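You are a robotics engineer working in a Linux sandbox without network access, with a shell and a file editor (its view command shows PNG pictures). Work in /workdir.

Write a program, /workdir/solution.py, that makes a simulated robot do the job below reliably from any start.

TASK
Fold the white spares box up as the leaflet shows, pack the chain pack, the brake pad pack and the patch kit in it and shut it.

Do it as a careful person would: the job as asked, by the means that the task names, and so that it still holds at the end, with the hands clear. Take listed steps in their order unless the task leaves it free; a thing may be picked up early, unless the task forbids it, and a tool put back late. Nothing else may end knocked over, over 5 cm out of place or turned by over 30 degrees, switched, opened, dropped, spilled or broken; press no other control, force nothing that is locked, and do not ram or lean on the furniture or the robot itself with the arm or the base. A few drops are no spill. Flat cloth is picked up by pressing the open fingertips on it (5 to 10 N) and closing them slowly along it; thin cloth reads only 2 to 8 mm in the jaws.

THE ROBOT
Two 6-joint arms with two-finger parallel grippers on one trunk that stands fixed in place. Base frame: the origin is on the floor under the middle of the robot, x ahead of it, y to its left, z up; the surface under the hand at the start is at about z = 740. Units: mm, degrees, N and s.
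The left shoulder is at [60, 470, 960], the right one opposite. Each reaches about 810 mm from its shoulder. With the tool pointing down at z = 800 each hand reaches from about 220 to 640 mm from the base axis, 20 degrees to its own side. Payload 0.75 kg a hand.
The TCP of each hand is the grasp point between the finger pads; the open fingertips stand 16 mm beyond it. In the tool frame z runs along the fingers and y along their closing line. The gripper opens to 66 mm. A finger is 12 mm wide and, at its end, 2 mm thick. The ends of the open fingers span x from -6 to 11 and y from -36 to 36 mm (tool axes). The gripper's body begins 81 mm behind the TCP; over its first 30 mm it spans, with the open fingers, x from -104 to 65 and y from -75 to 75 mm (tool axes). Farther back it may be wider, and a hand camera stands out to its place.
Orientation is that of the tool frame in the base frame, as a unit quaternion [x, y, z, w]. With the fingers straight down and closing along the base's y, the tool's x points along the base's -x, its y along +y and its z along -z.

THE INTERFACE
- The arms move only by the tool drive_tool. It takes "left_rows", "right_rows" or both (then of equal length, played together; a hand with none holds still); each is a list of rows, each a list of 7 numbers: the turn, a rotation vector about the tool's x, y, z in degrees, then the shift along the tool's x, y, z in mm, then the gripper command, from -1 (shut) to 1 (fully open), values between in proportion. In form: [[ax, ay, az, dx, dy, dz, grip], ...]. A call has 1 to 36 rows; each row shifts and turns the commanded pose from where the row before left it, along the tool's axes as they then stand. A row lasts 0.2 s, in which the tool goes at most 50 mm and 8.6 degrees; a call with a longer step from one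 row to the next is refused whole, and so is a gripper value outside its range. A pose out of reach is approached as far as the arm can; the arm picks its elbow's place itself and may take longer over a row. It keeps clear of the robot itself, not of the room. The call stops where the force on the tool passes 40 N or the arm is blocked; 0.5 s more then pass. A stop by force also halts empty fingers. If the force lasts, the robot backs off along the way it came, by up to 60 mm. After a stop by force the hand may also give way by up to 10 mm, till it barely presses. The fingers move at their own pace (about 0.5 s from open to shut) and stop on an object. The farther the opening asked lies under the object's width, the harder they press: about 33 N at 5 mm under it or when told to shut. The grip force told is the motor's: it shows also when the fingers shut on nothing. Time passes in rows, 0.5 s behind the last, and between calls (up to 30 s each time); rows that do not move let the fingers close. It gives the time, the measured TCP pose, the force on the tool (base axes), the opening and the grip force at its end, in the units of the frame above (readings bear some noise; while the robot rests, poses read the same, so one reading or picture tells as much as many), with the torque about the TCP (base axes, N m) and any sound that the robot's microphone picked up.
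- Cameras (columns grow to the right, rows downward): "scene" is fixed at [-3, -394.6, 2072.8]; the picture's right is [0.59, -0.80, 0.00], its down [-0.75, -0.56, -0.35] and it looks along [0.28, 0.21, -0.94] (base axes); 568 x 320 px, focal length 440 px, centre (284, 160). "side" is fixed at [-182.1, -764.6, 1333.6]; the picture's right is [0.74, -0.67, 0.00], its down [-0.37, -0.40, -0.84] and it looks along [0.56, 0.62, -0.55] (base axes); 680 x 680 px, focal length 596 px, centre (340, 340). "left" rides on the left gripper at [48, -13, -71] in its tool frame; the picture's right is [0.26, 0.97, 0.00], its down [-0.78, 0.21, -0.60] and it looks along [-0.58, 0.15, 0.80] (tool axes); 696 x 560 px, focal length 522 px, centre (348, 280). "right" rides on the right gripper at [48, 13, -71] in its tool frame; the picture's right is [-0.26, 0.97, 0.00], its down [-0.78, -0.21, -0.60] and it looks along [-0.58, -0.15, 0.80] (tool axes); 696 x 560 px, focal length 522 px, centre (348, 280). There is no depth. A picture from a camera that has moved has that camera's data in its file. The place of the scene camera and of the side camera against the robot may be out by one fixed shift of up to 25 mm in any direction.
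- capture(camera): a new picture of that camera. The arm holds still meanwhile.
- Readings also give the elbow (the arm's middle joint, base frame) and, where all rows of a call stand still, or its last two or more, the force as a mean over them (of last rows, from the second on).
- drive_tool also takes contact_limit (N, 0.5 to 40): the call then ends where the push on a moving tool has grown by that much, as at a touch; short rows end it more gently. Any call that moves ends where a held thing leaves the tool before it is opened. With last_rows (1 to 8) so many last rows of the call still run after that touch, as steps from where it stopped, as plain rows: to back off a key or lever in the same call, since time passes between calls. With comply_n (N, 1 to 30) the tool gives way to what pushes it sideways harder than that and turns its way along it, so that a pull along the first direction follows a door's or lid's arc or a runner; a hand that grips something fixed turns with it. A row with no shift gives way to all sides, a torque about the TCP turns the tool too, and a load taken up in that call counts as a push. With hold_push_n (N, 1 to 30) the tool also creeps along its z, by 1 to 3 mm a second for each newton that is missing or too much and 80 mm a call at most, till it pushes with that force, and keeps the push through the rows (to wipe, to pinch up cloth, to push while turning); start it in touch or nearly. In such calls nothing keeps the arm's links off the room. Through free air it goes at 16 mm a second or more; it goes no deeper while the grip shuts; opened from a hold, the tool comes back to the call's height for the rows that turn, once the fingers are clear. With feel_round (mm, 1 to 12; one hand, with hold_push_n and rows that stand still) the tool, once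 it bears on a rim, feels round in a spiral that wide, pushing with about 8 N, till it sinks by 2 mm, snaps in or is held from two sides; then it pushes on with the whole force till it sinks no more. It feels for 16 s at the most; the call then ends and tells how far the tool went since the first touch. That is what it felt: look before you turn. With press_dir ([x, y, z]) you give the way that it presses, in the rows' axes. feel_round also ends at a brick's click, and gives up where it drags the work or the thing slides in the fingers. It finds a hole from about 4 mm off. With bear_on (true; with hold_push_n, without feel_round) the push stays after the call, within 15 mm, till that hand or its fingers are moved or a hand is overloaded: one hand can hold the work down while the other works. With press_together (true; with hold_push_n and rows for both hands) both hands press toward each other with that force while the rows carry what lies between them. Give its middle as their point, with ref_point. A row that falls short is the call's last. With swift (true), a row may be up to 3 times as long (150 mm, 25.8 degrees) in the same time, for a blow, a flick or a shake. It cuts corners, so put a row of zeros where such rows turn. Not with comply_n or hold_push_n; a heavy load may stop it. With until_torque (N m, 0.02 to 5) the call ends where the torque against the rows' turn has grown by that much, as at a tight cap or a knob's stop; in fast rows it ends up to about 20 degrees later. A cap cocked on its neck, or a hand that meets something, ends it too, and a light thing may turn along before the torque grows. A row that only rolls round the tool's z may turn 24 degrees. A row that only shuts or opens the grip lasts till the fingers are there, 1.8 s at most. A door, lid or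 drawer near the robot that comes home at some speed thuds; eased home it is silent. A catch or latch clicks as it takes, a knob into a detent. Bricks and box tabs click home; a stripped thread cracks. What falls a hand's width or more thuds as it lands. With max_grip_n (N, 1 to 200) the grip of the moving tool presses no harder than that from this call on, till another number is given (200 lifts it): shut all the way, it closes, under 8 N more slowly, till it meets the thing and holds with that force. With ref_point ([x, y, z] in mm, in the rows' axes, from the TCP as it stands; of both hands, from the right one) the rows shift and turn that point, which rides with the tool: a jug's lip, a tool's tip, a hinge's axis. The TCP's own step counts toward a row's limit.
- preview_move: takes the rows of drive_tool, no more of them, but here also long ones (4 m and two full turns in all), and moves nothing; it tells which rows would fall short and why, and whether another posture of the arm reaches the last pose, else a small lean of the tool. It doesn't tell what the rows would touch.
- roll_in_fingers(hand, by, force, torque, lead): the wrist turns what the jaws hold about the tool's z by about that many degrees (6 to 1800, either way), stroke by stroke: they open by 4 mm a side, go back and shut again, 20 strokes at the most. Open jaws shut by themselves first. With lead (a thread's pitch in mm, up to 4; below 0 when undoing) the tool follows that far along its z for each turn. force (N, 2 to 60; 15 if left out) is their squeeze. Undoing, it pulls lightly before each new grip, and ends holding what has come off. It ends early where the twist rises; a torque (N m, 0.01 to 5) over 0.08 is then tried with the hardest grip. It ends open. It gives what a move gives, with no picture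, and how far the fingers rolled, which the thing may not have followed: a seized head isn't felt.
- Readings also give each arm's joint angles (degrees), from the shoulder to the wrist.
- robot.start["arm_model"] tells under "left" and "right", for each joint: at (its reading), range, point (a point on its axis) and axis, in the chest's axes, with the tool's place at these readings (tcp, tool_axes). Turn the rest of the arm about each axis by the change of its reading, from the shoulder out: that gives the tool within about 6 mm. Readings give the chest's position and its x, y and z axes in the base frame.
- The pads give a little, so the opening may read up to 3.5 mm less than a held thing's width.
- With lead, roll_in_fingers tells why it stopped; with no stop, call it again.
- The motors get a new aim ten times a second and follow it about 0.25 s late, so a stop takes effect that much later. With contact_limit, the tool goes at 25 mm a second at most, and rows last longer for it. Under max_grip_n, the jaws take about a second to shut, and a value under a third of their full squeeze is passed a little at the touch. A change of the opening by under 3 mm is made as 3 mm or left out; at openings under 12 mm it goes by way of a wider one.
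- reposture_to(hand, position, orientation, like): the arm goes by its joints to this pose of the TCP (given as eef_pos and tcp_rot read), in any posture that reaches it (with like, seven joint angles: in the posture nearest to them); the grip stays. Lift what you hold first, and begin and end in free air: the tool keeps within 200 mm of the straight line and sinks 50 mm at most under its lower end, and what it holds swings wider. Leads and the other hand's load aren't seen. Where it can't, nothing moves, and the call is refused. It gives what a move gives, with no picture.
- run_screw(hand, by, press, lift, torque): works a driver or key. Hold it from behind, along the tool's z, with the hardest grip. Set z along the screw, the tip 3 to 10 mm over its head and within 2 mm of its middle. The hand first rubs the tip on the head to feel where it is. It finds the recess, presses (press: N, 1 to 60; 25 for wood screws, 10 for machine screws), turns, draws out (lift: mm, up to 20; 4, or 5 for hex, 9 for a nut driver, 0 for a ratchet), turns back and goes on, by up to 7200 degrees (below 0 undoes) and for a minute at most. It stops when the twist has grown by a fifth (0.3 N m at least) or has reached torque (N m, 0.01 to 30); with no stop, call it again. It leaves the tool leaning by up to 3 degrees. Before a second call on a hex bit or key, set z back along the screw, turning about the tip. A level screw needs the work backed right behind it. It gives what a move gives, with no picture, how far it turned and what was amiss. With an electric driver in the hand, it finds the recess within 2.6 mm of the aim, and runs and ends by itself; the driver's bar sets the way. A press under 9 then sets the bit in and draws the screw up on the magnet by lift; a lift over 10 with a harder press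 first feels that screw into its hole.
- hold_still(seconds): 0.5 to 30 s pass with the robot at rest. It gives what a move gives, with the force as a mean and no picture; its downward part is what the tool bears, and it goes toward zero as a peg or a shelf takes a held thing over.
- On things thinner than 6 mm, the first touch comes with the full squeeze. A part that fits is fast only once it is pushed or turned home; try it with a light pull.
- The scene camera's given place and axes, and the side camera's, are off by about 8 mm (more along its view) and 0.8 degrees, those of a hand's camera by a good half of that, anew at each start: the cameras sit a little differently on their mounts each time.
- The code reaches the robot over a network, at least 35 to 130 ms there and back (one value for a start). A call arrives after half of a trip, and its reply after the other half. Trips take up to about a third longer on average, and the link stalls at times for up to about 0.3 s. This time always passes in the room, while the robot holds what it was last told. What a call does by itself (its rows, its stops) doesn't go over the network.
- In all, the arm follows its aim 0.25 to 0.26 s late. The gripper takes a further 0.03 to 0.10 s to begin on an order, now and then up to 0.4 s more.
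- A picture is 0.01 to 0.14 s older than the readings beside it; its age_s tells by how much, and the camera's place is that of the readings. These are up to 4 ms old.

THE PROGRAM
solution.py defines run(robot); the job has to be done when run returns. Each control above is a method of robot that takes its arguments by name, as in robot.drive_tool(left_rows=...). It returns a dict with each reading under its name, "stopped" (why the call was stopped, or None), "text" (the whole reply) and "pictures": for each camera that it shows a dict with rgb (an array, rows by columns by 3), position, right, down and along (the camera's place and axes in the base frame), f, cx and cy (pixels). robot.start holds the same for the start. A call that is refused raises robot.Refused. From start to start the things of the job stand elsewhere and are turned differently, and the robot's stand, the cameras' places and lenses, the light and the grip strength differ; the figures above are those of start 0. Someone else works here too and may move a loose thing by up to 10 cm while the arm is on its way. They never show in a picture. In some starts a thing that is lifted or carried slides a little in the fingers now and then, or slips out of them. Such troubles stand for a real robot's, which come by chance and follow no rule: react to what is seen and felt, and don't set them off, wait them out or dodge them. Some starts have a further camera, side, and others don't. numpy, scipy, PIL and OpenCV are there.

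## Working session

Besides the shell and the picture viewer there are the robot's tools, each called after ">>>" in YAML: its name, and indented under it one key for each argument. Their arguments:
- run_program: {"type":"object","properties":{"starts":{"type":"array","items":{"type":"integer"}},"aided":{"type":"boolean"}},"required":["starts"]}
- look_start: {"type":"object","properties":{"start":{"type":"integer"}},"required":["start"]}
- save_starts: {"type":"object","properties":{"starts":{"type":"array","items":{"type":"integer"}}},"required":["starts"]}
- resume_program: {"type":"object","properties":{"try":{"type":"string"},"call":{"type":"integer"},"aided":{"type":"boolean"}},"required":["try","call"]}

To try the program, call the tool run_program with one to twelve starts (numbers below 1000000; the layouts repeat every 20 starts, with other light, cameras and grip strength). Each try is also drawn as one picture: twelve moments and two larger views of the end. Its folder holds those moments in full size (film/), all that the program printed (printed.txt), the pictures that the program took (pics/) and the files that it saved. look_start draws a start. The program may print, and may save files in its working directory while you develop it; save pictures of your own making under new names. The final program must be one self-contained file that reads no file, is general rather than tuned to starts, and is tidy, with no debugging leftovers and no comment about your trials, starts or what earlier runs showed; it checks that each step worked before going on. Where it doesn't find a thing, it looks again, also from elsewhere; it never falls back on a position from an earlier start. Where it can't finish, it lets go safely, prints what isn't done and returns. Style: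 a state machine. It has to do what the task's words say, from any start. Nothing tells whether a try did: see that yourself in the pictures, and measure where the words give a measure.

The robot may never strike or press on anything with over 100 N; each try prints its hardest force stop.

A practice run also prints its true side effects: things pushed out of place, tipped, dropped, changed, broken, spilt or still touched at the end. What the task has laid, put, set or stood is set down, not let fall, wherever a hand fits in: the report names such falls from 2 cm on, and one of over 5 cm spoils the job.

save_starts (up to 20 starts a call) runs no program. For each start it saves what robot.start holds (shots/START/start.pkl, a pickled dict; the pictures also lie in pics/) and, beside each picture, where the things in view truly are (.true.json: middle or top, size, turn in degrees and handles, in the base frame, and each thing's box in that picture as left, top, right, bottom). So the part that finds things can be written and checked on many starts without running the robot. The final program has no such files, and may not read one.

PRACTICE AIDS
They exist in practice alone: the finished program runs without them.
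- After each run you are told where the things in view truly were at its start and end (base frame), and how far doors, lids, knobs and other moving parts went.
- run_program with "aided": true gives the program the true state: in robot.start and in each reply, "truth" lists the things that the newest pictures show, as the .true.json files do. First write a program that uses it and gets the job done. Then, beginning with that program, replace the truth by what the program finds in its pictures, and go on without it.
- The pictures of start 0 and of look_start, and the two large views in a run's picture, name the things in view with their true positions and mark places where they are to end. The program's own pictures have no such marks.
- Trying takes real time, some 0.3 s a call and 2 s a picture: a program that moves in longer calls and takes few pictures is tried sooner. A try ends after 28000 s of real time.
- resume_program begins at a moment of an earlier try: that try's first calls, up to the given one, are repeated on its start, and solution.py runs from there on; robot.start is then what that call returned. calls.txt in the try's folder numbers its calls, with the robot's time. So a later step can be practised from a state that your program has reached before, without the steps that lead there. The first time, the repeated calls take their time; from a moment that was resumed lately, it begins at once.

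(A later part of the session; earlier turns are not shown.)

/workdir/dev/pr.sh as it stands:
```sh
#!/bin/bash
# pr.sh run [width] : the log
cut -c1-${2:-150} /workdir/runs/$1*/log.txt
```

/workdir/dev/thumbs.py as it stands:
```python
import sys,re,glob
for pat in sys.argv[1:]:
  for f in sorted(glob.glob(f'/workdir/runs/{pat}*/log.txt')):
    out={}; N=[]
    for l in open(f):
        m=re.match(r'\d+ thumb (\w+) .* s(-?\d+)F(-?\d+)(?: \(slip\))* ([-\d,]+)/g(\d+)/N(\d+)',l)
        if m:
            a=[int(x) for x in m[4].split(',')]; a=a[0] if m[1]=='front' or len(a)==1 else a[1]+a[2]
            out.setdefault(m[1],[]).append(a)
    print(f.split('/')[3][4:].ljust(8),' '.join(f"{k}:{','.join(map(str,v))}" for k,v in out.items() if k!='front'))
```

```bash
cd /workdir/dev; cat f_folds.py
```

```text
# ---------------------------------------------------------------- folding

LOCKING_WAYS = [(abs(slant + 24), -28, 1, slant) for slant in (-20, -24, -28, -32)]


class Folds:
    """The ways of folding a crease and of moving the blank."""

    def __init__(self, lookout):
        self.lookout, self.body, self.sight, self.arms = lookout, lookout.body, lookout.sight, lookout.arms
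        self.clicks_due, self.strokes = np.inf, Counter()

    def approach(self, hand, plan, ways, height=100):
        """Picks the easiest way for plan(box, *way), looks from above its first pose, and returns that way."""
        costs = []
        for toll, *way in ways:
            poses = plan(self.sight.box, *way)
            costs.append(toll + self.arms[hand].strain([poses[0].shifted(height * EZ)] + poses))
        if min(costs) == np.inf:
            raise OutOfReach("the place is out of reach")
        way = ways[int(np.argmin(costs))][1:]
        self.cost = f'[{min(costs):.0f} ' + ' '.join(map(str, way)) + ']' #dev
        first = plan(self.sight.box, *way)[0]
        self.body.travel(hand, Pose(first.tip() + height * EZ, first.R, FULL_GAP), self.sight.headroom() if hand == "right" else SAFE)
        if self.sight.look(hand, least=10) is False:
            raise Setback("the box is not where it was")
        return way

    def over_crease(self, name, plan):
        ways = [(abs(along) / 3 + 4 * abs(slant), along, flip, slant)
                for along in GRASP_AT[name] for flip in (1, -1) for slant in (0, 10, -10)]
        way = self.approach("right", lambda box, *way: plan(Hinge(box, name, *way), bend(box, name)), ways)
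        return Hinge(self.sight.box, name, *way), bend(self.sight.box, name)

    def expect(self, name, angle, doubt=10):
        """Takes this as the likely bend of a crease."""
        self.sight.expect(name, angle - bend(self.sight.box, name) + self.sight.box[name], doubt)
        if name == "inner":
            self.sight.loosen("rim", 3)

    def thumb_stroke(self, name):
        """One fingertip pins the parent panel, the other nips the free edge, and the hand rolls about the first.

        On a flat panel that points away from the arm the hand pulls inward as well, which firms the hold on the edge.
        The pull is varied from one stroke to the next.
        """
        arm, work, length = self.arms["right"], self.body.work, LENGTH[name]
        top, press = 44, 22
        hinge, angle = self.over_crease(name, lambda h, _: [h.thumb(8, LEVEL, FULL_GAP), h.thumb(8, top, 40)])
        margin, aside = (-1.5, 12 + angle / 5) if name == "front" else (4.5, angle / 5)
        inset = min(FULL_GAP - margin - gap_on_edge(length, 0, angle, 0), 11 + angle / 3)
        gap, away = gap_on_edge(length, inset, angle, LEVEL), unit((hinge.origin - SHOULDER["right"]) * (1, 1, 0))
        pulls = (9, 9, 5, 12, 0) if hinge.out @ away > 0.4 else (0, 0, 4)
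        pull = pulls[self.strokes[name] % len(pulls)] * (angle < 18 and name != "front")
        self.strokes[name] += 1
        wide = min(FULL_GAP, gap + 5 + angle / 8)
        self.sight.stirred(8, 2)
        self.sight.loosen(name, 12)
        self.body.move("right", hinge.thumb(inset - aside, LEVEL, wide, (70 if name == "front" else 22) + length * sin(angle)),
                       hinge.thumb(inset - aside, LEVEL, wide, 10, pace=12), hinge.thumb(inset, LEVEL, wide, 6, pace=6))
        work("right", hinge.thumb(inset, LEVEL, wide, pace=4), hinge.thumb(inset, LEVEL, wide, press=press))
        press += np.clip(27 - arm.force[2], -8, 10)
        self.body.grip("right", *(hinge.thumb(inset, LEVEL, gap, press=press, pull=pull / 2, grip=grip)
                                  for grip in (wide, gap - 14)), force=12)
        slid = gap - arm.gap
        log(f's{slid:.0f}F{arm.force[2]:.0f}') #dev
        leans = np.r_[np.linspace(LEVEL, 14, 7)[1:], np.linspace(14, top, 6)[1:]]
        gaps = [gap_on_edge(length, inset, angle, lean) - slid for lean in leans]
        work("right", *(hinge.thumb(inset, lean, g, press=press - lean / 6, pull=pull * np.interp(lean, (0, 8, 26), (0.7, 1.1, 1.4)),
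                                    grip=max(0, g - 9)) for lean, g in zip(leans, gaps)))
        where(self, hinge, name) #dev
        peak = top + np.degrees(np.arcsin(min(1, (inset - slid) * sin(top) / length + sin(angle))))
        held = arm.squeeze > 5 or angle > 20
        self.expect(name, max(angle, sprung_back(name, peak)) if held else angle + 4)
        inset += pull
        work("right", hinge.thumb(inset, top, arm.gap, press=5, grip=arm.gap),
             *(hinge.thumb(inset, top - 10 * t, arm.gap + (FULL_GAP - arm.gap) * t, press=4) for t in (0.25, 0.5, 0.75, 1, 1)),
             hinge.thumb(inset, top - 15, FULL_GAP, 15), hinge.thumb(inset, 5, FULL_GAP, 60), hinge.thumb(inset, 5, FULL_GAP, 150),
             max_grip_n=200)

    def fold_over(self, name, goal):
        """One fingertip pins the parent panel while the other goes round the crease, behind the raised panel."""
        def plan(hinge, angle):
            inset, path, _ = fold_over_path(LENGTH[name], angle, goal)
            return [hinge.thumb(inset, lean, gap, press=16) for lean, gap in [(0, FULL_GAP)] + path]
        hinge, angle = self.over_crease(name, plan)
        inset, path, peak = fold_over_path(LENGTH[name], angle, goal)
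        poses = plan(hinge, angle)
        self.sight.stirred(8, 2.5)
        self.expect(name, max(angle, SET_SHARE * (peak - 10)), 14)
        self.body.move("right", hinge.thumb(inset - 8, 0, FULL_GAP, 60), hinge.thumb(inset - 8, 0, FULL_GAP, 15, pace=15),
                       hinge.thumb(inset, 0, FULL_GAP, 7, pace=6))
        self.body.work("right", hinge.thumb(inset, 0, FULL_GAP, pace=4), *poses, poses[-1], max_grip_n=200)
        self.body.dwell(9)
        log(f'a{inset:.0f} pk{peak:.0f}'); where(self, hinge, name) #dev
        self.body.work("right", *(hinge.thumb(inset, lean, gap, press=8) for lean, gap in path[-2:5:-2]),
                       hinge.thumb(inset, 15, FULL_GAP, press=4), hinge.thumb(inset, 5, FULL_GAP, 60), hinge.thumb(inset, 5, FULL_GAP, 150))

    def pinch_and_lean(self, name, force):
        """Takes a side wall by its faces, swings it over as far as the hand can lean and presses it further down."""
        radius, steepest, goal = 36, 142, 152

        def held(hinge, angle, gap=0.0, sink=0.0, **options):
            return Pose(hinge.polar(radius, angle) - sink * EZ, hinge.axes(min(angle, steepest) - 90), gap, **options)

        def plan(hinge, angle):
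            lean = np.clip(angle - 62, -30, 0)
            tip = hinge.at(LENGTH[name] * cos(angle) + 9 + (LENGTH[name] * sin(angle) - 27) * np.tan(np.radians(lean)), 27)
            return [Pose(tip, hinge.axes(lean), 50, hinge.outer), held(hinge, lean + 90, pace=5),
                    held(hinge, lean + 90, sink=2, grip=0)] + [
                held(hinge, a, sink=4 * min(1, (a - lean - 90) / 40), grip=0, pace=14) for a in np.linspace(lean + 95, steepest, 6)]
        hinge, angle = self.over_crease(name, plan)
        poses = plan(hinge, angle)
        self.sight.stirred(10, 3)
        self.sight.loosen(name, 10)
        self.body.move("right", backed_off(poses[0], 55), backed_off(poses[0], 0, 12))
        self.body.grip("right", *poses[1:3])
        if not 0.8 < self.arms["right"].gap < 6:
            raise Setback(f"the {name} is not between the fingers")
        self.body.work("right", *poses[3:])
        self.body.work("right", held(hinge, goal, grip=0, push=-force * EZ), max_grip_n=6)
        self.body.dwell(14)
        where(self, hinge, name) #dev
        self.sight.expect(name, 88, 5)
        for ear in (name.replace("side", "front ear"), name.replace("side", "back ear")):
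            self.sight.expect(ear, self.sight.box[ear] - 10, 7)
        self.body.work("right", *(held(hinge, a, grip=0, pace=14) for a in np.linspace(steepest, 95, 4)),
                       held(hinge, 95, grip=24), max_grip_n=200)
        self.withdraw("right", held(hinge, 95, 24))

    def shove(self, panel, target):
        """Drags the middle of a flat panel to a place by pressing on it."""
        def plan(box, tilt, spin):
            start = middle_of(box, panel)
            R, shift = leaning("right", start, tilt, spin), np.r_[target[:2] - start[:2], 0]
            return [Pose(start, R, 0), Pose(start, R, 0, push=-12 * EZ),
                    Pose(start + shift, R, 0, push=6 * unit(shift) - 12 * EZ, pace=12), Pose(start + shift, R, 0, push=-3 * EZ)]
        poses = plan(self.sight.box, *self.approach("right", plan, [(tilt + abs(spin) / 10, tilt, spin) for tilt in (0, 15, 28)
                                                                     for spin in (0, 90, -90)]))
        self.body.move("right", poses[0].shifted(10 * EZ))
        shift = poses[-1].tip() - poses[0].tip()
        for name, step in zip("xy", shift):
            self.sight.expect(name, self.sight.box[name] + 0.8 * step, 4 + 0.3 * np.linalg.norm(shift))
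        self.sight.stirred(0, 2 + 0.08 * np.linalg.norm(shift))
        self.body.work("right", poses[0].shifted(0, 5), *poses[1:])
        self.lift_off("right")

    def take(self, hand, pose, shut):
        """Slides the open fingers onto a panel and shuts them."""
        self.body.move(hand, backed_off(pose, 45), backed_off(pose, 0, 12))
        self.body.grip(hand, Pose(shut.tip(), shut.R, 14, pace=6), Pose(shut.tip(), shut.R, 14, grip=0))
        self.arms[hand].aim = shut
        if not 0.8 < self.arms[hand].gap < 7:
            raise Setback("the card is not between the fingers")

    def let_go(self, hand, pose, gap=20):
        self.body.work(hand, pose, Pose(pose.tip(), pose.R, gap, grip=gap))
        self.withdraw(hand, Pose(pose.tip(), pose.R, gap))

    def withdraw(self, hand, pose):
        clear = backed_off(pose, 55)
        self.body.move(hand, clear, Pose(clear.tip() + 60 * EZ, clear.R, FULL_GAP))

    def carry(self, x, y, yaw):
        """Moves the box on the bench by one of its side walls."""
        def plan(box, s, along, flip, slant):
            name = "far side" if s > 0 else "near side"
            def hold(box, **options):
                return pinch(box, name, (s * 126, along), (-s * cos(slant), sin(slant)), flip, **options)
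            held = box.but({name: 90 if box[name] > 78 else 80})
            beyond = np.clip(0.12 * (vec(x, y) - box.origin[:2]), -5, 5)
            there = held.but({"x": x + beyond[0], "y": y + beyond[1], "yaw": yaw})
            return [hold(box.but({name: (box[name] + held[name]) / 2}), gap=32), hold(held, grip=0), hold(there, grip=0, pace=12)]
        now, ways = self.sight.box, []
        for s, along, flip, slant in product((1, -1), (-40, 0, 40), (1, -1), (0, 15, 30)):
            if now["far side" if s > 0 else "near side"] > 55:
                crowding = in_the_way(now, plan(now, s, along, flip, slant)[0])
                ways.append((abs(slant) + abs(along) / 4 + 20 * (along > 0) + 10 * crowding, s, along, flip, slant))
        way = self.approach("right", plan, ways)
        beside, held, there = plan(self.sight.box, *way)
        self.sight.stirred(6, 2)
        self.take("right", beside, held)
        self.sight.loosen("far side" if way[0] > 0 else "near side", 2)
        for name, value, doubt in (("x", x, 8), ("y", y, 8), ("yaw", yaw, 4)):
            self.sight.expect(name, value, doubt)
        self.let_go("right", there, 30)

    def hold_down(self, spot, panel):
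        """Leaves the left hand's shut fingertips pressing on a flat panel, its larger camera turned away from the work."""
        def plan(box, tilt, spin):
            tip = box.at(*spot, CARD, panel)
            return [Pose(tip, leaning("left", tip, tilt, spin), 0)]
        ways = [(2 * abs(tilt - 24), tilt, spin) for tilt in (20, 25, 30) for spin in (145, -145)]
        pose, = plan(self.sight.box, *self.approach("left", plan, ways))
        self.press("left", pose, 12)

    def press(self, hand, pose, force):
        self.body.move(hand, pose.shifted(70 * EZ), pose.shifted(12 * EZ))
        self.sight.stirred(3, 1)
        self.body.work(hand, pose.shifted(0, 5), Pose(pose.tip(), pose.R, pose.gap, push=-force * EZ))
        self.lookout.pressing.add(hand)

    def lift_off(self, hand):
        aim = self.arms[hand].aim
        self.lookout.pressing.discard(hand)
        self.body.move(hand, aim.shifted(8 * EZ, 6), aim.shifted(70 * EZ), Pose(aim.tip() + 130 * EZ, aim.R, FULL_GAP))

    def fold_ear(self, name, goal):
        """Takes an ear by its top edge and turns it well past the right angle, since it springs back."""
        side = PANELS[name][0]
        s, t = (1 if "far" in name else -1), (1 if "front" in name else -1)

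        def plan(box, flip):
            def hold(wall, angle, **options):
                return pinch(box.but({side: wall, name: angle}), name, (s * 137, t * (EAR_V + 33)), (-s, 0), flip, **options)
            wall = 89
            return [hold((box[side] + wall) / 2, box[name], gap=30)] + [
                hold(wall, angle, grip=0, pace=20) for angle in np.r_[np.linspace(box[name], goal, 9), 125, 105, 90]]
        way = self.approach("right", plan, [(0, flip) for flip in (1, -1)])
        beside, *held = plan(self.sight.box, *way)
        self.sight.stirred(6, 2)
        self.sight.loosen(side, 2)
        self.sight.loosen(name, 8)
        self.take("right", beside, held[0])
        self.sight.expect(name, 80, 16)
        self.body.work("right", *held[1:-3])
        self.body.dwell(9)
        log(f'{self.body.robot.T[name]:.0f}') #dev
        self.body.work("right", *held[-3:-1])
        self.let_go("right", held[-1])

    def pin(self, spot, panel, gap, leans, force=16):
        """Leaves the right hand's fingertips pressing on a flat panel, side by side, the hand leaning toward the lid."""
        def plan(box, lean):
            return [Pose(box.but({"front": 0}).at(*spot, CARD, panel), frame(box.v * sin(lean) - EZ * cos(lean), box.u), gap)]
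        pose, = plan(self.sight.box, *self.approach("right", plan, [(20 * k, lean) for k, lean in enumerate(leans)]))
        self.press("right", pose, force)

    def lever_inner_wall(self, goal, along):
        """A finger of the left hand goes under the inner wall and levers it over. Dragging it outward bends the rim."""
        def plan(box, flip, slant):
            hinge, first = Hinge(box, "inner", along, flip, slant), max(0, bend(box, "inner") - 25)
            R, poses = hinge.axes(-41), []
            for angle in np.linspace(first, goal, 11):
                rim, radius = max(angle - 20 - box["inner"], angle / 3), np.interp(angle, (40, goal), (15, 35))
                tip = box.but({"rim": rim, "inner": angle - rim}).at(along, HALF_V + WALL + RIM + radius, 0, "inner")
                gap = FULL_GAP - (40 * min(1, angle / 65) if along else 0)
                push = 10 * min(1, (angle - first) / 60) * (hinge.up * cos(angle - 37) - hinge.out * sin(angle - 37))
                poses.append(Pose(tip, R, gap, hinge.outer, push - 3 * EZ * (angle == 0), pace=8))
            return [poses[0].shifted(54 * hinge.out + 14 * hinge.up), poses[0].shifted(45 * hinge.out, 6)] + poses
        poses = plan(self.sight.box, *self.approach("left", plan, [(abs(slant), flip, slant) for flip in (1, -1) for slant in (0, -10, -20)]))
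        self.sight.stirred(5, 2)
        self.sight.loosen("inner", 15)
        self.body.move("left", poses[0])
        self.body.work("left", *poses[1:], max_grip_n=200)
        self.body.dwell(1 if along else 8)
        T = self.body.robot.T; log(f"{T['front']:.0f},{T['rim']:.0f},{T['inner']:.0f}") #dev
        inner = max(18, self.sight.box["inner"] + 4)
        self.sight.expect("rim", SET_SHARE * goal - 12 * bool(along) - inner, 8)
        self.sight.expect("inner", inner, 10)
        self.sight.loosen("front", 2.5)
        self.body.work("left", *poses[-2:-9:-1], backed_off(poses[-8], 50))
        self.lift_off("left")

    def roll_front(self):
        """The left hand pushes the front wall up, turns the inner wall down over the ears and squeezes its tabs home.

        The front wall is kept short of upright meanwhile, since it would cam the ears in under the inner wall.
        """
        def plan(box, along, flip, slant):
            hinge = Hinge(box, "front", along, flip)
            poses = [Pose(box.but({"front": angle}).at(-15, HALF_V + 41, 0, "front"), hinge.axes(np.interp(angle, (35, 65), (-46, -53))),
                          FULL_GAP, hinge.outer, pace=12) for angle in np.linspace(box["front"] - 14, 81, 8)]
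            for t in np.linspace(0, 1, 10):
                turned = bend(box, "inner") + (155 - bend(box, "inner")) * t + 40 * t * (1 - t)
                rim = box["rim"] + (90 - box["rim"]) * t
                rolled, u = box.but({"front": 81 + 5 * t, "rim": rim, "inner": turned - rim}), -15 + (along + 15) * t
                behind = rolled.at(u, HALF_V + 38 - 24 * t, 0, "front")
                across = behind - rolled.at(u, HALF_V + WALL + RIM + 40 + 5 * t, 0, "inner")
                hinge.slant, lean = slant * t, np.degrees(np.arctan2(across @ hinge.up, across @ hinge.out))
                poses.append(Pose(behind, hinge.axes(np.clip(lean, -50, -2)), max(14, np.linalg.norm(across)), hinge.outer,
                                  -6 * t * hinge.up, pace=6))
            return [poses[0].shifted(30 * hinge.out + 12 * hinge.up)] + poses + [astride(hinge, 3, 7, 30)]

        self.pin((0, -10), "base", 36, (26, 18))
        self.clicks_due = self.body.clicks + 2
        way = self.approach("left", plan, LOCKING_WAYS)
        poses = plan(self.sight.box, *way)[:-1]
        self.sight.stirred(8, 3)
        self.body.move("left", poses[0])
        for name, angle in (("front", 50), ("rim", 65), ("inner", 40)):
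            self.sight.expect(name, angle, 14)
        self.body.work("left", *poses[1:9], max_grip_n=200)
        show(self, 'a'); log((self.arms["left"].pose().tip(1) - poses[8].tip(1)).round()) #dev
        self.body.work("left", *poses[9:12])
        show(self, 'b') #dev
        further_back = self.arms["right"].aim.shifted(-84 * self.sight.box.v)
        self.lift_off("right")
        self.press("right", Pose(further_back.tip(), further_back.R, 20), 14)
        self.body.work("left", *poses[12:])
        show(self, 'e') #dev
        if self.arms["left"].gap > 37:
            self.body.work("left", *poses[-2:7:-1])
            raise Setback("the inner wall does not turn down")
        checkpoint(JOB[0], 'turned') #dev
        self.lock_tabs(way)

    def press_tabs_again(self):
        """For a front wall that stays rolled although a tab is not home."""
        def plan(box, *way):
            return [astride(Hinge(box, "front", *way), height, -2, 38) for height in (75, 10)]
        self.pin((0, -94), "back", 20, (26, 18), 14)
        way = self.approach("left", plan, LOCKING_WAYS, 40)
        self.body.move("left", plan(self.sight.box, *way)[0])
        self.sight.stirred(5, 2)
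        self.lock_tabs(way)

    def lock_tabs(self, way):
        """With one fingertip on the floor behind the inner wall's edge, squeezes and rocks until both tabs click home.

        Leaning out lifts the tabs over the floor, leaning in keeps the inner wall off the ears. Later rounds pull as well.
        """
        arm, work, pin = self.arms["left"], self.body.work, self.arms["right"].aim
        hinge = Hinge(self.sight.box, "front", *way)
        try:
            for attempt in range(3):
                work("left", astride(hinge, 10, -2, 38, pace=5), astride(hinge, 4, 4, 41, pace=3),
                     *[astride(hinge, 4, 4, 41, push=-12 * EZ)] * 2, astride(hinge, 4, 6, 32, pace=3, push=-10 * EZ),
                     *[astride(hinge, 3, 6, 24, grip=0, pace=3, push=-10 * EZ)] * 2)
                show(self, 1) #dev
                for turn, (lean, press) in enumerate(((-14, 6), (7, 16)) * 7):
                    pull = 12 * hinge.out * (turn % 8 > 4 or attempt > 0)
                    self.body.together({"left": [astride(hinge, 2, lean, arm.gap, grip=0, push=pull - press * EZ, pace=6)],
                                        "right": [Pose(pin.tip(), pin.R, pin.gap, push=-pull - 18 * EZ)]}, touching=True)
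                    show(self, lean) #dev
                    if self.tabs_home():
                        break
                self.body.together({"left": [astride(hinge, 4, 0, arm.gap, grip=0, pace=6)], "right": [pin]}, touching=True)
                if self.tabs_home():
                    break
        finally:
            if self.tabs_home():
                self.sight.assume([(name, 89.6, 0.7) for name in ("front", "far side", "near side", "far front ear", "near front ear")]
                                  + [("rim", 83.5, 1), ("inner", 96, 1)])
            else:
                self.sight.either(("front", "rim", "inner"), (50, 65, 40, 14), (88, 78, 92, 3))
        self.let_go("left", astride(hinge, 6, 0, arm.gap, grip=0), arm.gap + 14)
        self.lift_off("right")

    def tabs_home(self):
        return self.body.clicks >= self.clicks_due

    def lift_lid(self):
        """Takes the flap by its faces and lifts the lid off the bench, far enough for it to stay clear."""
        def plan(box, flip, slant):
            def hold(angle, **options):
                return pinch(swung(box, angle), "flap", (0, FLAP_V - 24), (sin(slant), cos(slant)), flip, **options)
            first = box["back"] + box["lid"]
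            return [hold(first, gap=32)] + [hold(angle, grip=0, pace=14) for angle in np.linspace(first, 62, 12)]
        ways = [(2 * abs(slant), flip, slant) for flip in (1, -1) for slant in (0, 15, -15)]
        beside, *held = plan(self.sight.box, *self.approach("right", plan, ways))
        self.sight.stirred(4, 2)
        self.take("right", beside, held[0])
        self.sight.expect("back", 18, 8)
        self.sight.expect("lid", 1, 3)
        self.sight.loosen("flap", 3)
        self.body.work("right", *held[1:])
        self.body.dwell(10)
        self.body.work("right", *held[-2:4:-1])
        self.let_go("right", held[4], 30)

    def raise_lid(self):
        """A finger goes under the lid and swings it up, until the back wall has stood upright for a while."""
        def plan(box, flip, slant):
            hinge = Hinge(box, "back", 0, flip, slant)
            arc = [swung(box, angle).at(0, FLAP_V + 18, 0, "lid") for angle in np.linspace(box["back"] + box["lid"] - 9, 106, 14)]
            poses = [Pose(point, hinge.axes(-41), FULL_GAP, hinge.outer, pace=11) for point in arc]
            return [backed_off(poses[0], 55)] + poses
        ways = [(abs(slant), flip, slant) for flip in (1, -1) for slant in (0, 15, -15)]
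        poses = plan(self.sight.box, *self.approach("right", plan, ways))
        self.body.move("right", poses[0])
        self.sight.expect("back", 35, 10)
        self.sight.expect("lid", 3, 6)
        self.sight.loosen("flap", 4)
        for name in ("far back ear", "near back ear"):
            self.sight.expect(name, max(89.5, self.sight.box[name]), 2)
        self.sight.stirred(4, 2)
        self.body.work("right", *poses[1:], max_grip_n=200)
        self.body.dwell(10)
        T = self.body.robot.T; log(f"{T['back']:.0f},{T['lid']:.0f},{T['flap']:.0f}/y{T['y']:.0f}", self.arms['right'].force.round()[1:]) #dev
        self.body.work("right", *poses[-2:-11:-1])
        self.withdraw("right", poses[-10])

    def shut_lid(self):
        """The right fingertips push the lid up from behind and down onto the box, while the left ones guide its flap in.

        A lid whose crease is bent already is pushed at its foot first, so that the back wall leads.
        """
        def on_lid(box, lean, turn, radius=115, **options):
            R = rot(EZ, turn) @ frame(box.v * sin(lean) - EZ * cos(lean), box.u)
            return Pose(box.at(0, -HALF_V - WALL - radius, 0, "lid"), R, 30, **options)

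        def swing(box, *way):
            if box["lid"] < 20:
                arc = [on_lid(swung(box, angle), *way, pace=14) for angle in np.linspace(box["back"] + box["lid"] - 9, 156, 14)]
            else:
                arc = [on_lid(box.but({"back": np.interp(t, (0, 0.5), (box["back"] - 9, 91)),
                                       "lid": box["lid"] + (66 - box["lid"]) * min(1, 1.3 * t)}),
                              *way, np.interp(t, (0.5, 1), (12, 115)), pace=10) for t in np.linspace(0, 1, 13)]
            return [arc[0].shifted(-75 * box.v)] + arc

        def on_flap(box, lean, push=0.0):
            return Pose(box.at(0, FLAP_V - 37, 0, "flap"), frame(-box.v * sin(lean) - EZ * cos(lean), -box.u), 30,
                        push=-push * box.v, pace=5)

        def guide(box, lean):
            arc = [on_flap(box.but({"lid": box["lid"] - t, "flap": box["flap"] + (108 - box["flap"]) * t}), lean, 4 * t)
                   for t in np.linspace(0, 1, 5)]
            return [arc[0].shifted(14 * box.v + 10 * EZ)] + arc
        def show(k): T = self.body.robot.T; log(f"{k}:{T['back']:.0f},{T['lid']:.0f},{T['flap']:.0f}/y{T['y']:.0f}") #dev
        way = self.approach("right", swing, [(2 * abs(lean - 54) + abs(turn), lean, turn) for lean in (54, 48) for turn in (0, -15)])
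        poses, creases, flap = swing(self.sight.box, *way), ("back", "lid", "flap"), self.sight.box["flap"]
        sprung_open = [(back, lid, flap, 7) for back, lid in ((48, 20), (52, 46), (68, 56), (86, 72))]
        self.body.move("right", poses[0])
        self.sight.stirred(3, 1.5)
        try:
            self.body.work("right", *poses[1:], max_grip_n=200)
            self.sight.assume([("back", 89.5, 1.5), ("lid", 66, 2.5)])
            show(1) #dev
            lean, = self.approach("left", guide, [(abs(lean - 32), lean) for lean in (32, 38)], 70)
            box = self.sight.box
            poses = guide(box, lean)
            log(shorten(errors_of(JOB[0], .3))) #dev
            self.body.move("left", poses[0])
            self.body.work("left", *poses[1:])
            show(2) #dev
            entered = on_flap(swung(box, 163).but({"flap": 108}), lean, 4)
            self.body.together({"left": [entered, entered.shifted(3 * box.v - 4 * EZ)],
                                "right": [on_lid(swung(box, 163), *way, pace=4), on_lid(swung(box, 171), *way, push=-4 * EZ, pace=4)]},
                               touching=True)
            show(3) #dev
            self.body.move("left", entered.shifted(25 * box.v + 5 * EZ, 8), entered.shifted(45 * box.v + 70 * EZ))
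            self.body.work("right", on_lid(swung(box, 180), *way, pace=5), on_lid(swung(box, 180), *way, push=-3 * EZ))
            self.body.dwell(15)
            show(4) #dev
            self.lift_off("right")
        finally:
            self.sight.stirred(8, 2)
            self.sight.either(creases, (87.5, 92, 87, 2.5), *sprung_open)
```

```bash
cd /workdir/dev; cat h_job.py dbg.py
```

```text
# ---------------------------------------------------------------- the job

SIDES = {"far side": (392, 22), "near side": (404, 14)}                          # the box's x for folding each, and its slack
EARS = {"far front ear": (78, 150, -30), "near front ear": (78, 150, 65),        # least angle, angle to turn it to,
        "far back ear": (88, 158, 65), "near back ear": (88, 158, 65)}           # and where the left hand is out of the way
WINGS = {"far wing": -18, "near wing": 6}                                        # the box's yaw for folding each
STEPS = {"survey": "find the blank", "sides": "fold the side walls up", "ears": "turn the ears in",
         "rim": "crease the front wall", "front": "roll the front wall and lock its tabs",
         "wings": "fold the lid's wings", "flap": "fold the lid's flap", "lid": "raise the back wall and the lid",
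         "packs": "pack the three spares", "shut": "shut the box"}
MOST_TURNS = 50


class Job:
    """The state machine. A state checks the box; it either names the next state, or acts once and is run again."""

    def __init__(self, robot):
        self.robot, self.body = robot, Body(robot)
        self.sight = Sight(self.body)
        self.lookout = Lookout(self.body, self.sight)
        self.folds, self.packing = Folds(self.lookout), Packing(self.lookout)
        self.state, self.turns, self.tries = "survey", Counter(), Counter()
        self.unsure, self.moves, self.held_at, self.in_box = False, 0, None, []

    def run(self):
        while self.state != "done" and self.turns[self.state] < MOST_TURNS:
            self.turns[self.state] += 1
            try:
                if self.unsure:
                    self.lookout.inspect()
                self.unsure = self.state not in ("survey", "packs")
                following = getattr(self, self.state)()
                if following:
                    self.state, self.unsure = following, False
                    checkpoint(self, following) #dev
            except (Setback, self.robot.Refused) as trouble:
                print(f"Trying again to {STEPS[self.state]}: {trouble}")
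                self.moves = -isinstance(trouble, OutOfReach)
                self.recover()
        self.clear_away()
        if self.state != "done":
            print("Not done:", "; ".join(list(STEPS.values())[list(STEPS).index(self.state):]) + ".")
        elif not self.folds.tabs_home():
            print("The box is folded, packed and shut, but a tab of its front wall was not heard to click home.")
        else:
            print("The box is folded, packed and shut.")

    def recover(self):
        """Lets go, draws the hands back from the work and doubts what was believed."""
        self.lookout.pressing.clear()
        self.unsure = self.state != "survey"
        self.sight.stirred(10, 3)
        for hand, arm in self.body.arms.items():
            try:
                here = arm.pose()
                if here.tip()[2] < self.sight.headroom() - 10:
                    loose = Pose(here.tip(), here.R, here.gap, grip=min(FULL_GAP, here.gap + 15))
                    self.body.work(hand, loose, backed_off(loose, 50), backed_off(loose, 50).shifted(50 * EZ), max_grip_n=200)
                self.body.anchor(hand)
            except (Setback, self.robot.Refused):
                continue

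    def clear_away(self):
        if self.lookout.pressing:
            self.recover()
        for hand in HANDS:
            try:
                self.lookout.stand_by(hand)
            except (Setback, self.robot.Refused):
                self.recover()

    def moved_to(self, x, y, yaw, slack):
        """Moves the box toward a place if it lies too far from it, and tells whether it had to."""
        box = self.sight.box
        goal = box.but({"x": x, "y": y, "yaw": yaw})
        misses = {panel: np.linalg.norm((middle_of(goal, panel) - middle_of(box, panel))[:2]) for panel in ("lid", "front")}
        patience = np.interp(self.moves, (-1, 0, 1, 7), (0.3, 1, 1, 3))
        if np.linalg.norm(goal.origin - box.origin) < slack * patience and abs(wrap(yaw - box["yaw"])) < max(5, slack / 5) * patience:
            self.moves = 0
            return False
        self.moves, self.unsure = self.moves + 1, True
        if max(box[side] for side in SIDES) > 55:
            self.folds.carry(x, y, yaw)
        else:
            leading = "lid" if y < box["y"] else "front"
            panel = leading if misses[leading] > 30 else max(misses, key=misses.get)
            self.folds.shove(panel, middle_of(goal, panel))
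        return True

    def survey(self):
        self.lookout.survey()
        return "sides"

    def sides(self):
        box = self.sight.box
        side = next((side for side in SIDES if box[side] < 85 and self.tries[side] < 2), None)
        if side is None:
            return "ears"
        if self.moved_to(SIDES[side][0], -222, 0, SIDES[side][1]):
            return None
        if box[side] < 36:
            self.folds.thumb_stroke(side)
        elif box[side] < 55:
            self.folds.fold_over(side, 120)
        else:
            self.folds.pinch_and_lean(side, 15)
            self.tries[side] += 1
        return None

    def ears(self):
        ear = next((ear for ear in EARS if self.sight.box[ear] < EARS[ear][0] and self.tries[ear] < 4), None)
        if "left" in self.lookout.pressing and (ear is None or EARS[ear][2] != self.held_at):
            self.folds.lift_off("left")
        if ear is None:
            return "rim"
        _, goal, self.held_at = EARS[ear]
        if "left" not in self.lookout.pressing:
            self.lookout.stand_by("left")
            if self.moved_to(370, -246, 0, 15):
                return None
            self.lookout.stand_by("right")
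            self.folds.hold_down((self.held_at, 175), "inner")
        self.folds.fold_ear(ear, goal + 4 * self.tries[ear])
        self.tries[ear] += 1
        return None

    def rim(self):
        """Bends the front wall's three creases while it lies flat, so that it rolls over by itself when it is raised."""
        box, folds = self.sight.box, self.folds
        rolled = bend(box, "inner") > 80
        if rolled and box["front"] > 25:
            return "front"
        self.lookout.stand_by("left")
        if self.moved_to(370, -246, 0, 25):
            return None
        if bend(box, "inner") < 9:
            folds.thumb_stroke("inner")
        elif rolled:
            folds.thumb_stroke("front")
        else:
            first = bend(box, "inner") < 36
            folds.pin(*(((0, 115), "front", 0, (25, 18), 20) if first else ((0, -10), "base", 36, (26, 18))))
            folds.lever_inner_wall(*((100, -42) if first else (160, 0)))
            folds.lift_off("right")
        return None

    def front(self):
        rolled = self.sight.box["front"] > 80 and bend(self.sight.box, "inner") > 150
        if self.folds.tabs_home() or (rolled and self.tries["tabs"] >= 2):
            return "wings"
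        if self.moved_to(340, -128, -3, 10):
            return None
        if rolled:
            self.tries["tabs"] += 1
            self.folds.press_tabs_again()
        else:
            self.folds.roll_front()
        return None

    def crease_lid_panel(self, name, goals):
        if self.sight.box[name] < 36:
            self.folds.thumb_stroke(name)
        else:
            self.folds.fold_over(name, np.interp(self.tries[name], (0, 1, 5), goals))
            self.tries[name] += 1

    def wings(self):
        wing = next((wing for wing in WINGS if self.sight.box[wing] < 88.5 - self.tries[wing] // 2), None)
        if wing is None:
            return "flap"
        if not self.moved_to(400, -140, WINGS[wing], 25):
            self.crease_lid_panel(wing, (160, 163, 175))
        return None

    def flap(self):
        if self.sight.box["flap"] > 70 - self.tries["flap"] // 2:
            return "lid"
        if not self.moved_to(380, -140, 0, 30):
            self.crease_lid_panel("flap", (132, 128, 140))
        return None

    def lid(self):
        box, holding = self.sight.box, "left" in self.lookout.pressing
        if box["back"] + box["lid"] > 33:
            return self.folds.lift_off("left") if holding else "packs"
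        if not holding:
            if self.moved_to(345, -125, -3, 12):
                return None
            self.lookout.stand_by("right")
            self.folds.hold_down((0, 20), "base")
        if box["back"] + box["lid"] < 15:
            self.folds.lift_lid()
        else:
            self.folds.raise_lid()
        return None

    def packs(self):
        name = next((name for name in BERTHS if name not in self.in_box), None)
        if name is None:
            self.in_box = [name for name in BERTHS if self.packing.packed(name)]
            return "shut" if len(self.in_box) == len(BERTHS) else None
        if self.moved_to(345, -125, -3, 45):
            return None
        self.lookout.stand_by("right")
        self.packing.pack(name)
        if self.packing.packed(name):
            self.in_box.append(name)
        return None

    def shut(self):
        box = self.sight.box
        if box["back"] > 80 and box["lid"] > 82:
            return "done"
        self.lookout.stand_by("left")
        if box["lid"] > 35 or not self.moved_to(345, -125, -3, 45):
            self.folds.shut_lid()
        return None


def run(robot):
    Job(robot).run()


# ---- development helpers
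import base64, json, pickle, time, zlib
from PIL import Image
np.set_printoptions(suppress=True, precision=1, linewidth=200)
TRUE_NAMES = {'front wall': 'front', 'wall top': 'rim', 'inner wall': 'inner', 'back wall': 'back', 'lid': 'lid', 'lid flap': 'flap',
              'left side': 'far side', 'right side': 'near side', 'left front ear': 'far front ear', 'left back ear': 'far back ear',
              'right front ear': 'near front ear', 'right back ear': 'near back ear', 'left lid wing': 'far wing', 'right lid wing': 'near wing'}
SHORT = {n: ''.join(w[0] for w in n.split()).upper() if ' ' in n else n for n in CREASES}
def true_values(things):
    v = {}; piv = {}
    for t in things or []:
        n = t['name'].replace('white spares box', '').strip()
        if n == '' and 'centre' in t:
            v.update(x=t['centre'][0], y=t['centre'][1], yaw=wrap(t['yaw'] + 180), tilt=t['tilt'])
        elif n in TRUE_NAMES: v[TRUE_NAMES[n]] = t['now']; piv[TRUE_NAMES[n]] = np.array(t['pivot'])
    if 'x' in v and not v['tilt']:
        b = Box(**{k: x for k, x in v.items() if k != 'tilt'})
        P = [(b.crease(n)[0][:2], p[:2], b.crease(n)[1][:2]) for n, p in piv.items() if n in ('front', 'back', 'far side', 'near side') or
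             (abs(v.get('back', 9)) + abs(v.get('lid', 9)) < 1 and n in ('lid', 'flap', 'far wing', 'near wing'))]
        A = [[1, 0, 0], [0, 1, 0], [0, 0, 1]]; y = [0, 0, 0]
        for m, p, a in P:
            d = m - b.origin[:2]
            for nrm in [vec(-a[1], a[0])] + ([a] if abs((p - m) @ a) < 3 else []):
                A.append([*nrm, np.radians(nrm @ (-d[1], d[0]))]); y.append((p - m) @ nrm)
        s = np.linalg.lstsq(np.array(A), np.array(y), rcond=None)[0]
        v['x'] += s[0]; v['y'] += s[1]; v['yaw'] += s[2]
    return v
def brief(v):
    return ' '.join(f"{SHORT.get(k,k)}={x:.0f}" for k, x in v.items() if k in ('x', 'y', 'yaw') or (k not in ('z','roll','pitch') and abs(x) > 1.5))
def overlay(fit):
    fit.apply(np.r_[fit.values - fit.prior, np.zeros(6 * len(fit.views))]); ims = []; n = 0
    for view, e in zip(fit.views, fit.edges):
        im = np.ascontiguousarray((view.rgb * np.where(view.hidden > 0, .7, 1)[..., None]).astype(np.uint8))
        for i, q in enumerate(view.project(place(fit.box, e.panel, e.flat))):
            c = ((255, 0, 0) if e.polarity[i] else (255, 0, 255)) if not fit.hit[n + i] else (0, 200, 0) if e.polarity[i] else (0, 120, 255)
            cv2.circle(im, (int(q[0]), int(q[1])), 2 if view.rgb.shape[0] > 400 else 0, c, -1)
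        n += len(e.panel); ims.append(im)
    return ims


class Spy:
    """Wraps the robot: keeps the newest truth and counts calls."""
    def __init__(s, robot):
        s.r = robot; s.start = robot.start; s.Refused = robot.Refused; s.T = {}; s.last = robot.start; s.things = {}; s.n = 0; s.pic = None
        s.see(robot.start)
    def see(s, reply):
        s.fresh = true_values(reply.get('truth')); s.T.update(s.fresh)
        for t in reply.get('truth') or []: s.things[t['name']] = t
        return reply
    def capture(s, camera): s.n += 1; r = s.see(s.r.capture(camera=camera)); s.pic = r['pictures'][camera]; return r
    def drive_tool(s, **k): s.n += 1; s.last = s.see(s.r.drive_tool(**k)); return s.last
    def hold_still(s, **k): s.n += 1; s.last = s.see(s.r.hold_still(**k)); return s.last
    def reposture_to(s, **k): s.n += 1; s.last = s.see(s.r.reposture_to(**k)); return s.last
    def __getattr__(s, n): return getattr(s.r, n)

def state_of(job):
    S = job.sight
    return dict(n=job.body.robot.n, T=dict(job.body.robot.T), sight={k: copy.deepcopy(v) for k, v in S.__dict__.items() if k not in ('body', 'look', 'fit')},
                job={k: copy.deepcopy(v) for k, v in job.__dict__.items() if isinstance(v, (dict, list, set, int, float, str, tuple, np.ndarray)) and k not in ('arms',)},
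                arms={h: {k: (dict(v.__dict__) if k == 'aim' else copy.deepcopy(v)) for k, v in a.__dict__.items()} for h, a in job.body.arms.items()})
def load_state(job, st):
    job.sight.guesses = []
    if st['job']['state'] in list(STEPS)[5:]: job.folds.clicks_due = 0
    job.body.robot.n = st['n']; job.body.robot.T = {**st['T'], **job.body.robot.T}; job.sight.__dict__.update(st['sight']); job.__dict__.update(st['job'])
    for h, a in job.body.arms.items():
        for k, v in st['arms'][h].items():
            if k == 'aim': a.aim.__dict__.update(v)
            else: setattr(a, k, v)
def checkpoint(job, name):
    pickle.dump(state_of(job), open(f'ck_{name}.pkl', 'wb')); flush(f'== {name} @{job.body.robot.n} t={job.body.robot.last["time_s"]:.0f}')
def restore(job):
    if 'CKPT' in globals(): load_state(job, pickle.loads(zlib.decompress(base64.b64decode(CKPT)))); return True
def errors_of(job, k=1):
    S, T = job.sight, job.body.robot.T
    err = {n: S.box[n] - x for n, x in T.items() if n not in ('tilt', 'inner')}
    if 'inner' in T: err['inner'] = bend(S.box, 'inner') - T['inner'] - T['rim']
    return {n: e for n, e in err.items() if abs(e) > max(k * (11 if n in 'xy' else 2.2 if n == 'yaw' else 10 if n == 'rim' else 5), 3 * S.doubt(n))}
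def take_truth(job, names=None):
    S = job.sight
    for k, x in job.body.robot.T.items():
        if k != 'tilt' and (names is None or k in names or (k in ('rim', 'inner') and {'rim', 'inner'} & set(names))): S.expect(k, x, 3 if k in 'xy' else 1 if k == 'yaw' else 1.5)
def shorten(e): return ' '.join(f'{SHORT.get(k,k)}{x:+.0f}' for k, x in e.items())
def watch(job, fix=True):
    """Logs each look and each act; with the truth at hand it reports errors and (fix) mends gross ones."""
    S, r, look, inspect = job.sight, job.body.robot, job.sight.look, job.lookout.inspect
    def spy_look(*cameras, **k):
        st = state_of(job); shots = {c: r.capture(camera=c) for c in cameras}; r.capture = lambda camera: shots[camera]
        try: ok = look(*cameras, **k)
        finally: del r.capture
        pics = {c: {n: (cv2.imencode('.png', v)[1] if n == 'rgb' else v) for n, v in shot['pictures'][c].items()} for c, shot in shots.items()}
        pickle.dump(dict(state=st, pics=pics, kw=k, T=dict(r.T), ok=ok), open(f'look_{r.n:03d}.pkl', 'wb'))
        err = errors_of(job) if r.n > 12 else {}
        if ok is False or (ok and err and err.keys() != WRONG.keys()): log(f"<{r.n}{''.join(c[0] for c in cameras)}", shorten(err) if ok else 'NOFIT', '>')
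        if ok: WRONG.clear(); WRONG.update(err)
        return ok
    def spy_inspect():
        n = r.n
        try: inspect()
        finally:
            err = errors_of(job, 1.8)
            if err and fix: log('FIX', shorten(err)); take_truth(job, err)
            T = r.T or job.sight.box.values; new = {k: x for k, x in T.items() if abs(x - SEEN.get(k, 0)) > (4 if k in 'xy' else 2) and k not in ('z', 'roll', 'pitch')}; SEEN.update(new)
            flush(n, ACT[0], '>', ' '.join(f'{SHORT.get(k,k)}={x:.0f}' for k, x in new.items()), '|' * ((r.n - n) // 3 - 0)); ACT[0] = ''
    S.look = spy_look; job.lookout.inspect = spy_inspect
    def named(obj, name):
        f = getattr(obj, name)
        def g(*a, **k): ACT[0] += name[:5] + ' ' + (SHORT.get(a[0], a[0][:5]) + ' ' if a and isinstance(a[0], str) else ''); return f(*a, **k)
        setattr(obj, name, g)
    for name in 'thumb_stroke fold_over pinch_and_lean shove carry fold_ear lever_inner_wall roll_front press_tabs_again lift_lid raise_lid shut_lid'.split(): named(job.folds, name)
WRONG, SEEN, ACT = {}, {}, ['']
LOG = []
def log(*a): LOG.append(' '.join(str(x) for x in a))
def flush(*a):
    with open('log.txt', 'a') as f: _print(*a, *LOG, file=f)
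    LOG.clear()
_print = print
def print(*a):
    if str(a[0]).startswith('Trying again'): log('!!', str(a[0]).split(': ', 1)[1][:110].replace('the force on the tool passed its limit at', 'FORCE'))
    else: _print(*a)
def where(self, H, name):
    arm = self.arms['right']; d = arm.pose().tip(H.inner) - H.origin
    T = self.body.robot.T; extra = f"{T['front']:.0f},{T['rim']:.0f},{T['inner']:.0f}" if name in ('inner', 'front') else f"{T.get(name, -1):.0f}"
    log(f"{extra}/g{arm.gap:.0f}/N{arm.squeeze:.0f}/A{d@H.out:.0f}/F{arm.force[2]:.0f}")
def show(self, k):
    T = self.body.robot.T; arm = self.arms['left']; P = arm.pose(); H = Hinge(self.sight.box, 'front'); a, b = (P.tip(f) - H.origin for f in (1, -1))
    lean = np.degrees(np.arctan2(P.R[:, 2] @ H.out, -P.R[:, 2] @ H.up))
    log(f"{k}:{T['front']:.0f},{T['rim']:.0f},{T['inner']:.0f}/{T['far side']:.0f},{T['near side']:.0f} g{arm.gap:.0f}N{arm.squeeze:.0f}i{b@H.up:.0f}")
JOB, LAGS = [], []
def begin(job): pass
STOP, FIX, SETBACKS, TURNS = "done", False, 12, MOST_TURNS
def run(robot):
    job = Job(Spy(robot)); watch(job, FIX); restore(job); JOB.append(job)
    globals()['MOST_TURNS'] = TURNS
    if 'CKPT' in globals(): job.turns.clear(); SEEN.update(job.body.robot.T)
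    if STOP != 'done': setattr(job, STOP, lambda: 'done')
    recover = job.recover; left = [SETBACKS]
    def limited():
        left[0] -= 1
        if left[0] <= 0: raise StopIteration
        recover()
    job.recover = limited; roll = job.folds.roll_front; rolls = []
    def few_rolls():
        rolls.append(1)
        if len(rolls) > 2: raise StopIteration
        return roll()
    job.folds.roll_front = few_rolls
    try:
        if not begin(job): job.run()
    except StopIteration: pass
    finally: flush(brief(job.body.robot.T)); pickle.dump(LAGS, open('lags.pkl', 'wb'))
```

View /workdir/runs/098_start19/film.png

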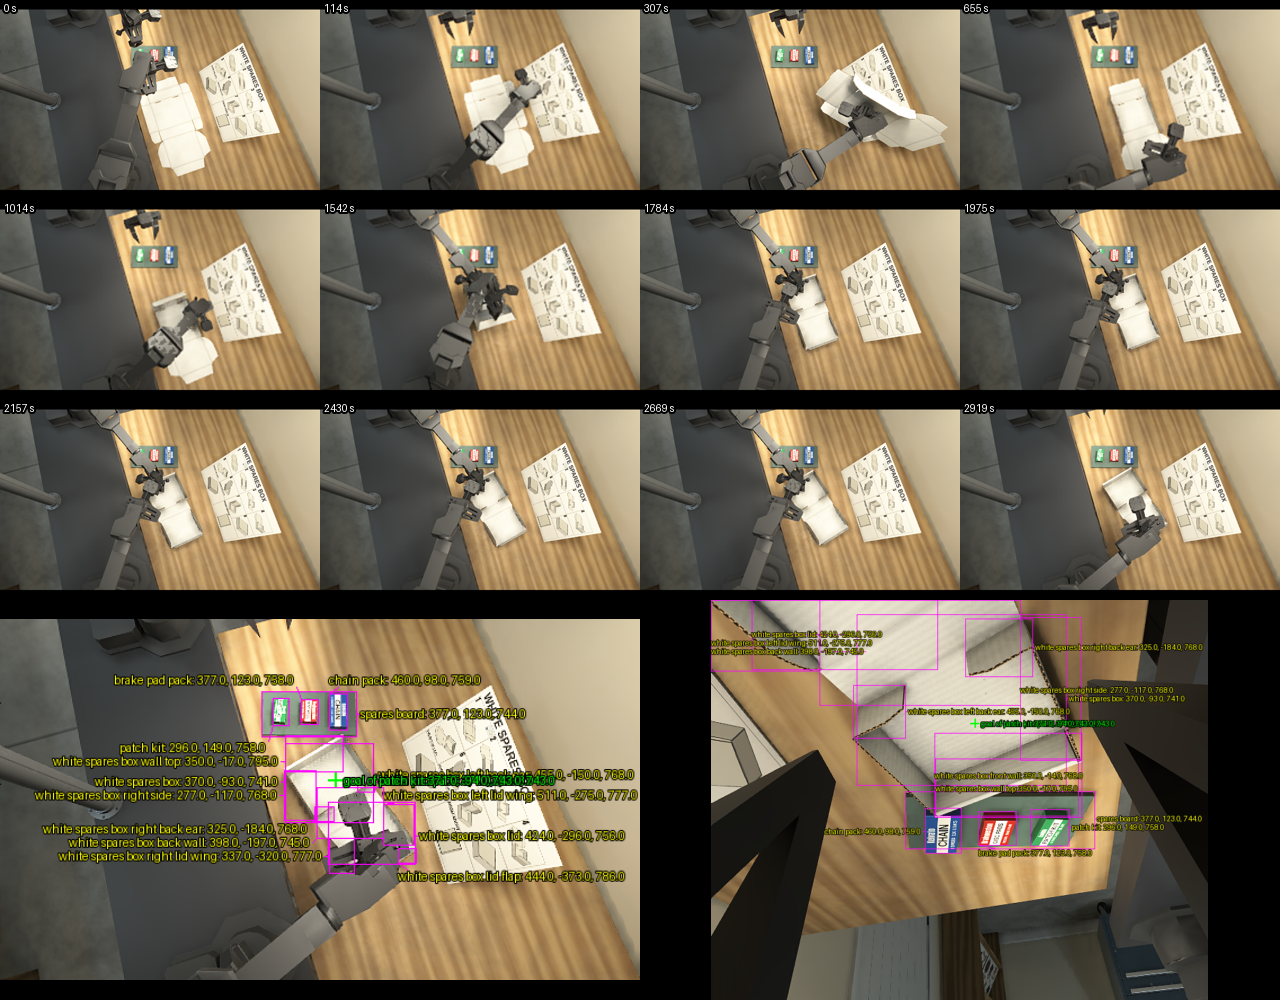

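```bash
cd /workdir/dev; ./pr.sh 098_start19 200 | head -34; grep -h '!!' ../runs/098_start12/log.txt ../runs/098_start3/log.txt | cut -c1-260; python3 thumbs.py 098
```

```text
== sides @21 t=49
26 shove lid  > x=390 y=-221 yaw=2 
35 thumb FS  > x=375  s2F17 0/g48/N0/A-16/F28
44 thumb FS  > x=361 FS=2  s0F17 2/g48/N0/A-16/F33
51 shove front  > x=393 yaw=-1 
60 thumb FS  > x=383  s1F21 4/g49/N0/A-11/F25
72 thumb FS  > x=364 FS=19 | s4F18 48/g50/N11/A-15/F38  !! stopped in row 2 (right hand): FORCE 48 N (the readings are from after the
80 shove lid  > x=394 
89 thumb FS  > x=380 FS=30  s1F23 65/g45/N9/A-11/F18
98 thumb FS  > FS=57  s11F28 113/g26/N0/A-16/F17
109 pinch FS  > FFE=-17 FS=89 FBE=-17  150/g4/N8/A-32/F14
118 carry  > x=402 
127 thumb NS  > x=409 NS=20  s2F20 47/g50/N6/A-0/F19
139 thumb NS  > x=504 y=-174 yaw=98 tilt=66 NS=36 back=37 lid=7 |||||||| s3F18 76/g48/N9/A-9/F24  !! stopped in row 2 (right hand): FORCE 40 N (the readings are from after the <142lr NOFIT > <146lrs N
165  > x=497 yaw=109 back=34 |||||||| !! the box is not to be made out <168lr NOFIT > <172lrs NOFIT > <176lrs NOFIT > <180lrs NOFIT > <184lrs NOFIT > <189lrs NOFIT >
191  > x=481 y=-159 yaw=-17 tilt=5 back=4 lid=2 |||||| !! the box is not to be made out <194lr NOFIT > <198lrs NOFIT > <202lrs NOFIT > <206lrs NOFIT >
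216 carry  > x=407 y=-217 yaw=-2 tilt=0 FFE=-11 back=-0  <212r FFE-8 FS+6 >
225 thumb NS  > x=414 NS=63  s12F16 121/g20/N0/A-15/F18
237 pinch NS  > NFE=-14 NS=89 NBE=-14  149/g8/N7/A-36/F18
== ears @239 t=635
245 carry  > x=380 y=-240 |
264 fold_ FFE  > FFE=89  150
282 fold_ NFE  > NFE=89  150 <283r NFE-16 >
293 fold_ NFE  > NFE=92  154
303 fold_ FBE  > FBE=93  156
313 fold_ NBE  > NBE=93  158
== rim @315 t=858
324 thumb inner  > y=-254 rim=4 inner=12  s2F17 -0,14,35/g52/N9/A-11/F24
338 lever  > yaw=1 rim=44 inner=14 | -0,84,30
353 lever  > front=4 rim=80 | 4,136,26 <356lr rim-14 inner+7 >
363 thumb front  > y=-260 front=17  s7F27 44,94,15/g51/N10/A-1/F21
372 thumb front  > y=-270 yaw=4 front=31  s8F27 67,81,15/g46/N10/A-6/F20
== front @374 t=1006
380 carry  > x=341 y=-132 yaw=-2 |
72 thumb FS  > x=333 FS=2 | s4F21  !! stopped in row 11 (right hand): FORCE 40 N (the readings are from after th
188 fold_ FBE  > y=-237 FS=81 FBE=-25 ||||| !! the card is not between the fingers <191lr FS+10 >
217 fold_ FBE  >  | <207l FS+10 FBE+15 > !! the card is not between the fingers
234 fold_ FBE  > x=377 FS=77 FBE=-20 ||||| !! the card is not between the fingers <237lr FS+14 >
263 fold_ FBE  >  ||||| <253l FS+14 FBE+11 > !! the card is not between the fingers <267lr FS+13 >
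292 fold_ FBE  > y=-232 ||||| <282l FS+13 FBE+11 > !! the card is not between the fingers <295lr FS+13 >
320 fold_ FBE  >  ||||| <310l FS+12 FBE+12 > !! the card is not between the fingers <323lr FS+11 >
349 fold_ FBE  > x=371 FS=88 | <339l FS+11 FBE+11 > !! the card is not between the fingers
467 roll_  > y=-126 inner=95 rim=84 front=90 NS=89 FS=90 | 1:90,71,109/90,88 g9N33i5 -14:90,71,108/90,88 g16N33i5  !! stopped in row 7 (left hand): FORCE 40 N (the readings are from after the 
532 thumb NW  > x=405 NW=24  s1F22 57/g49/N10/A-11/F32  !! stopped in row 1 (right hand): FORCE 40 N (the readings are from after the
start0   FS:9,55,95 NS:47,92 inner:49 FW:8,66,135 NW:54,93 flap:56,102
start1   FS:6,51,68,118 NS:49,69,124 inner:48 FW:8,61,82 NW:20,90 flap:17,64,124
start12  FS:0,0,0,4,49,67,118 NS:48,78 inner:48 FW:4,53,68,131 NW:54,97 flap:49,98
start13  FS:8,55,88 NS:51,81 inner:50 FW:8,67,136 NW:56,93 flap:53,102
start18  FS:0,6,52,93 NS:53,95 inner:49 FW:7,64,134 NW:56,94 flap:55,90
start19  FS:0,2,4,48,65,113 NS:47,76,121 inner:49 FW:6,52,78 NW:55,100 flap:50,99
start3   FS:44,67,114 NS:52,82 inner:52 FW:55,101 NW:57,94 flap:54,95
```

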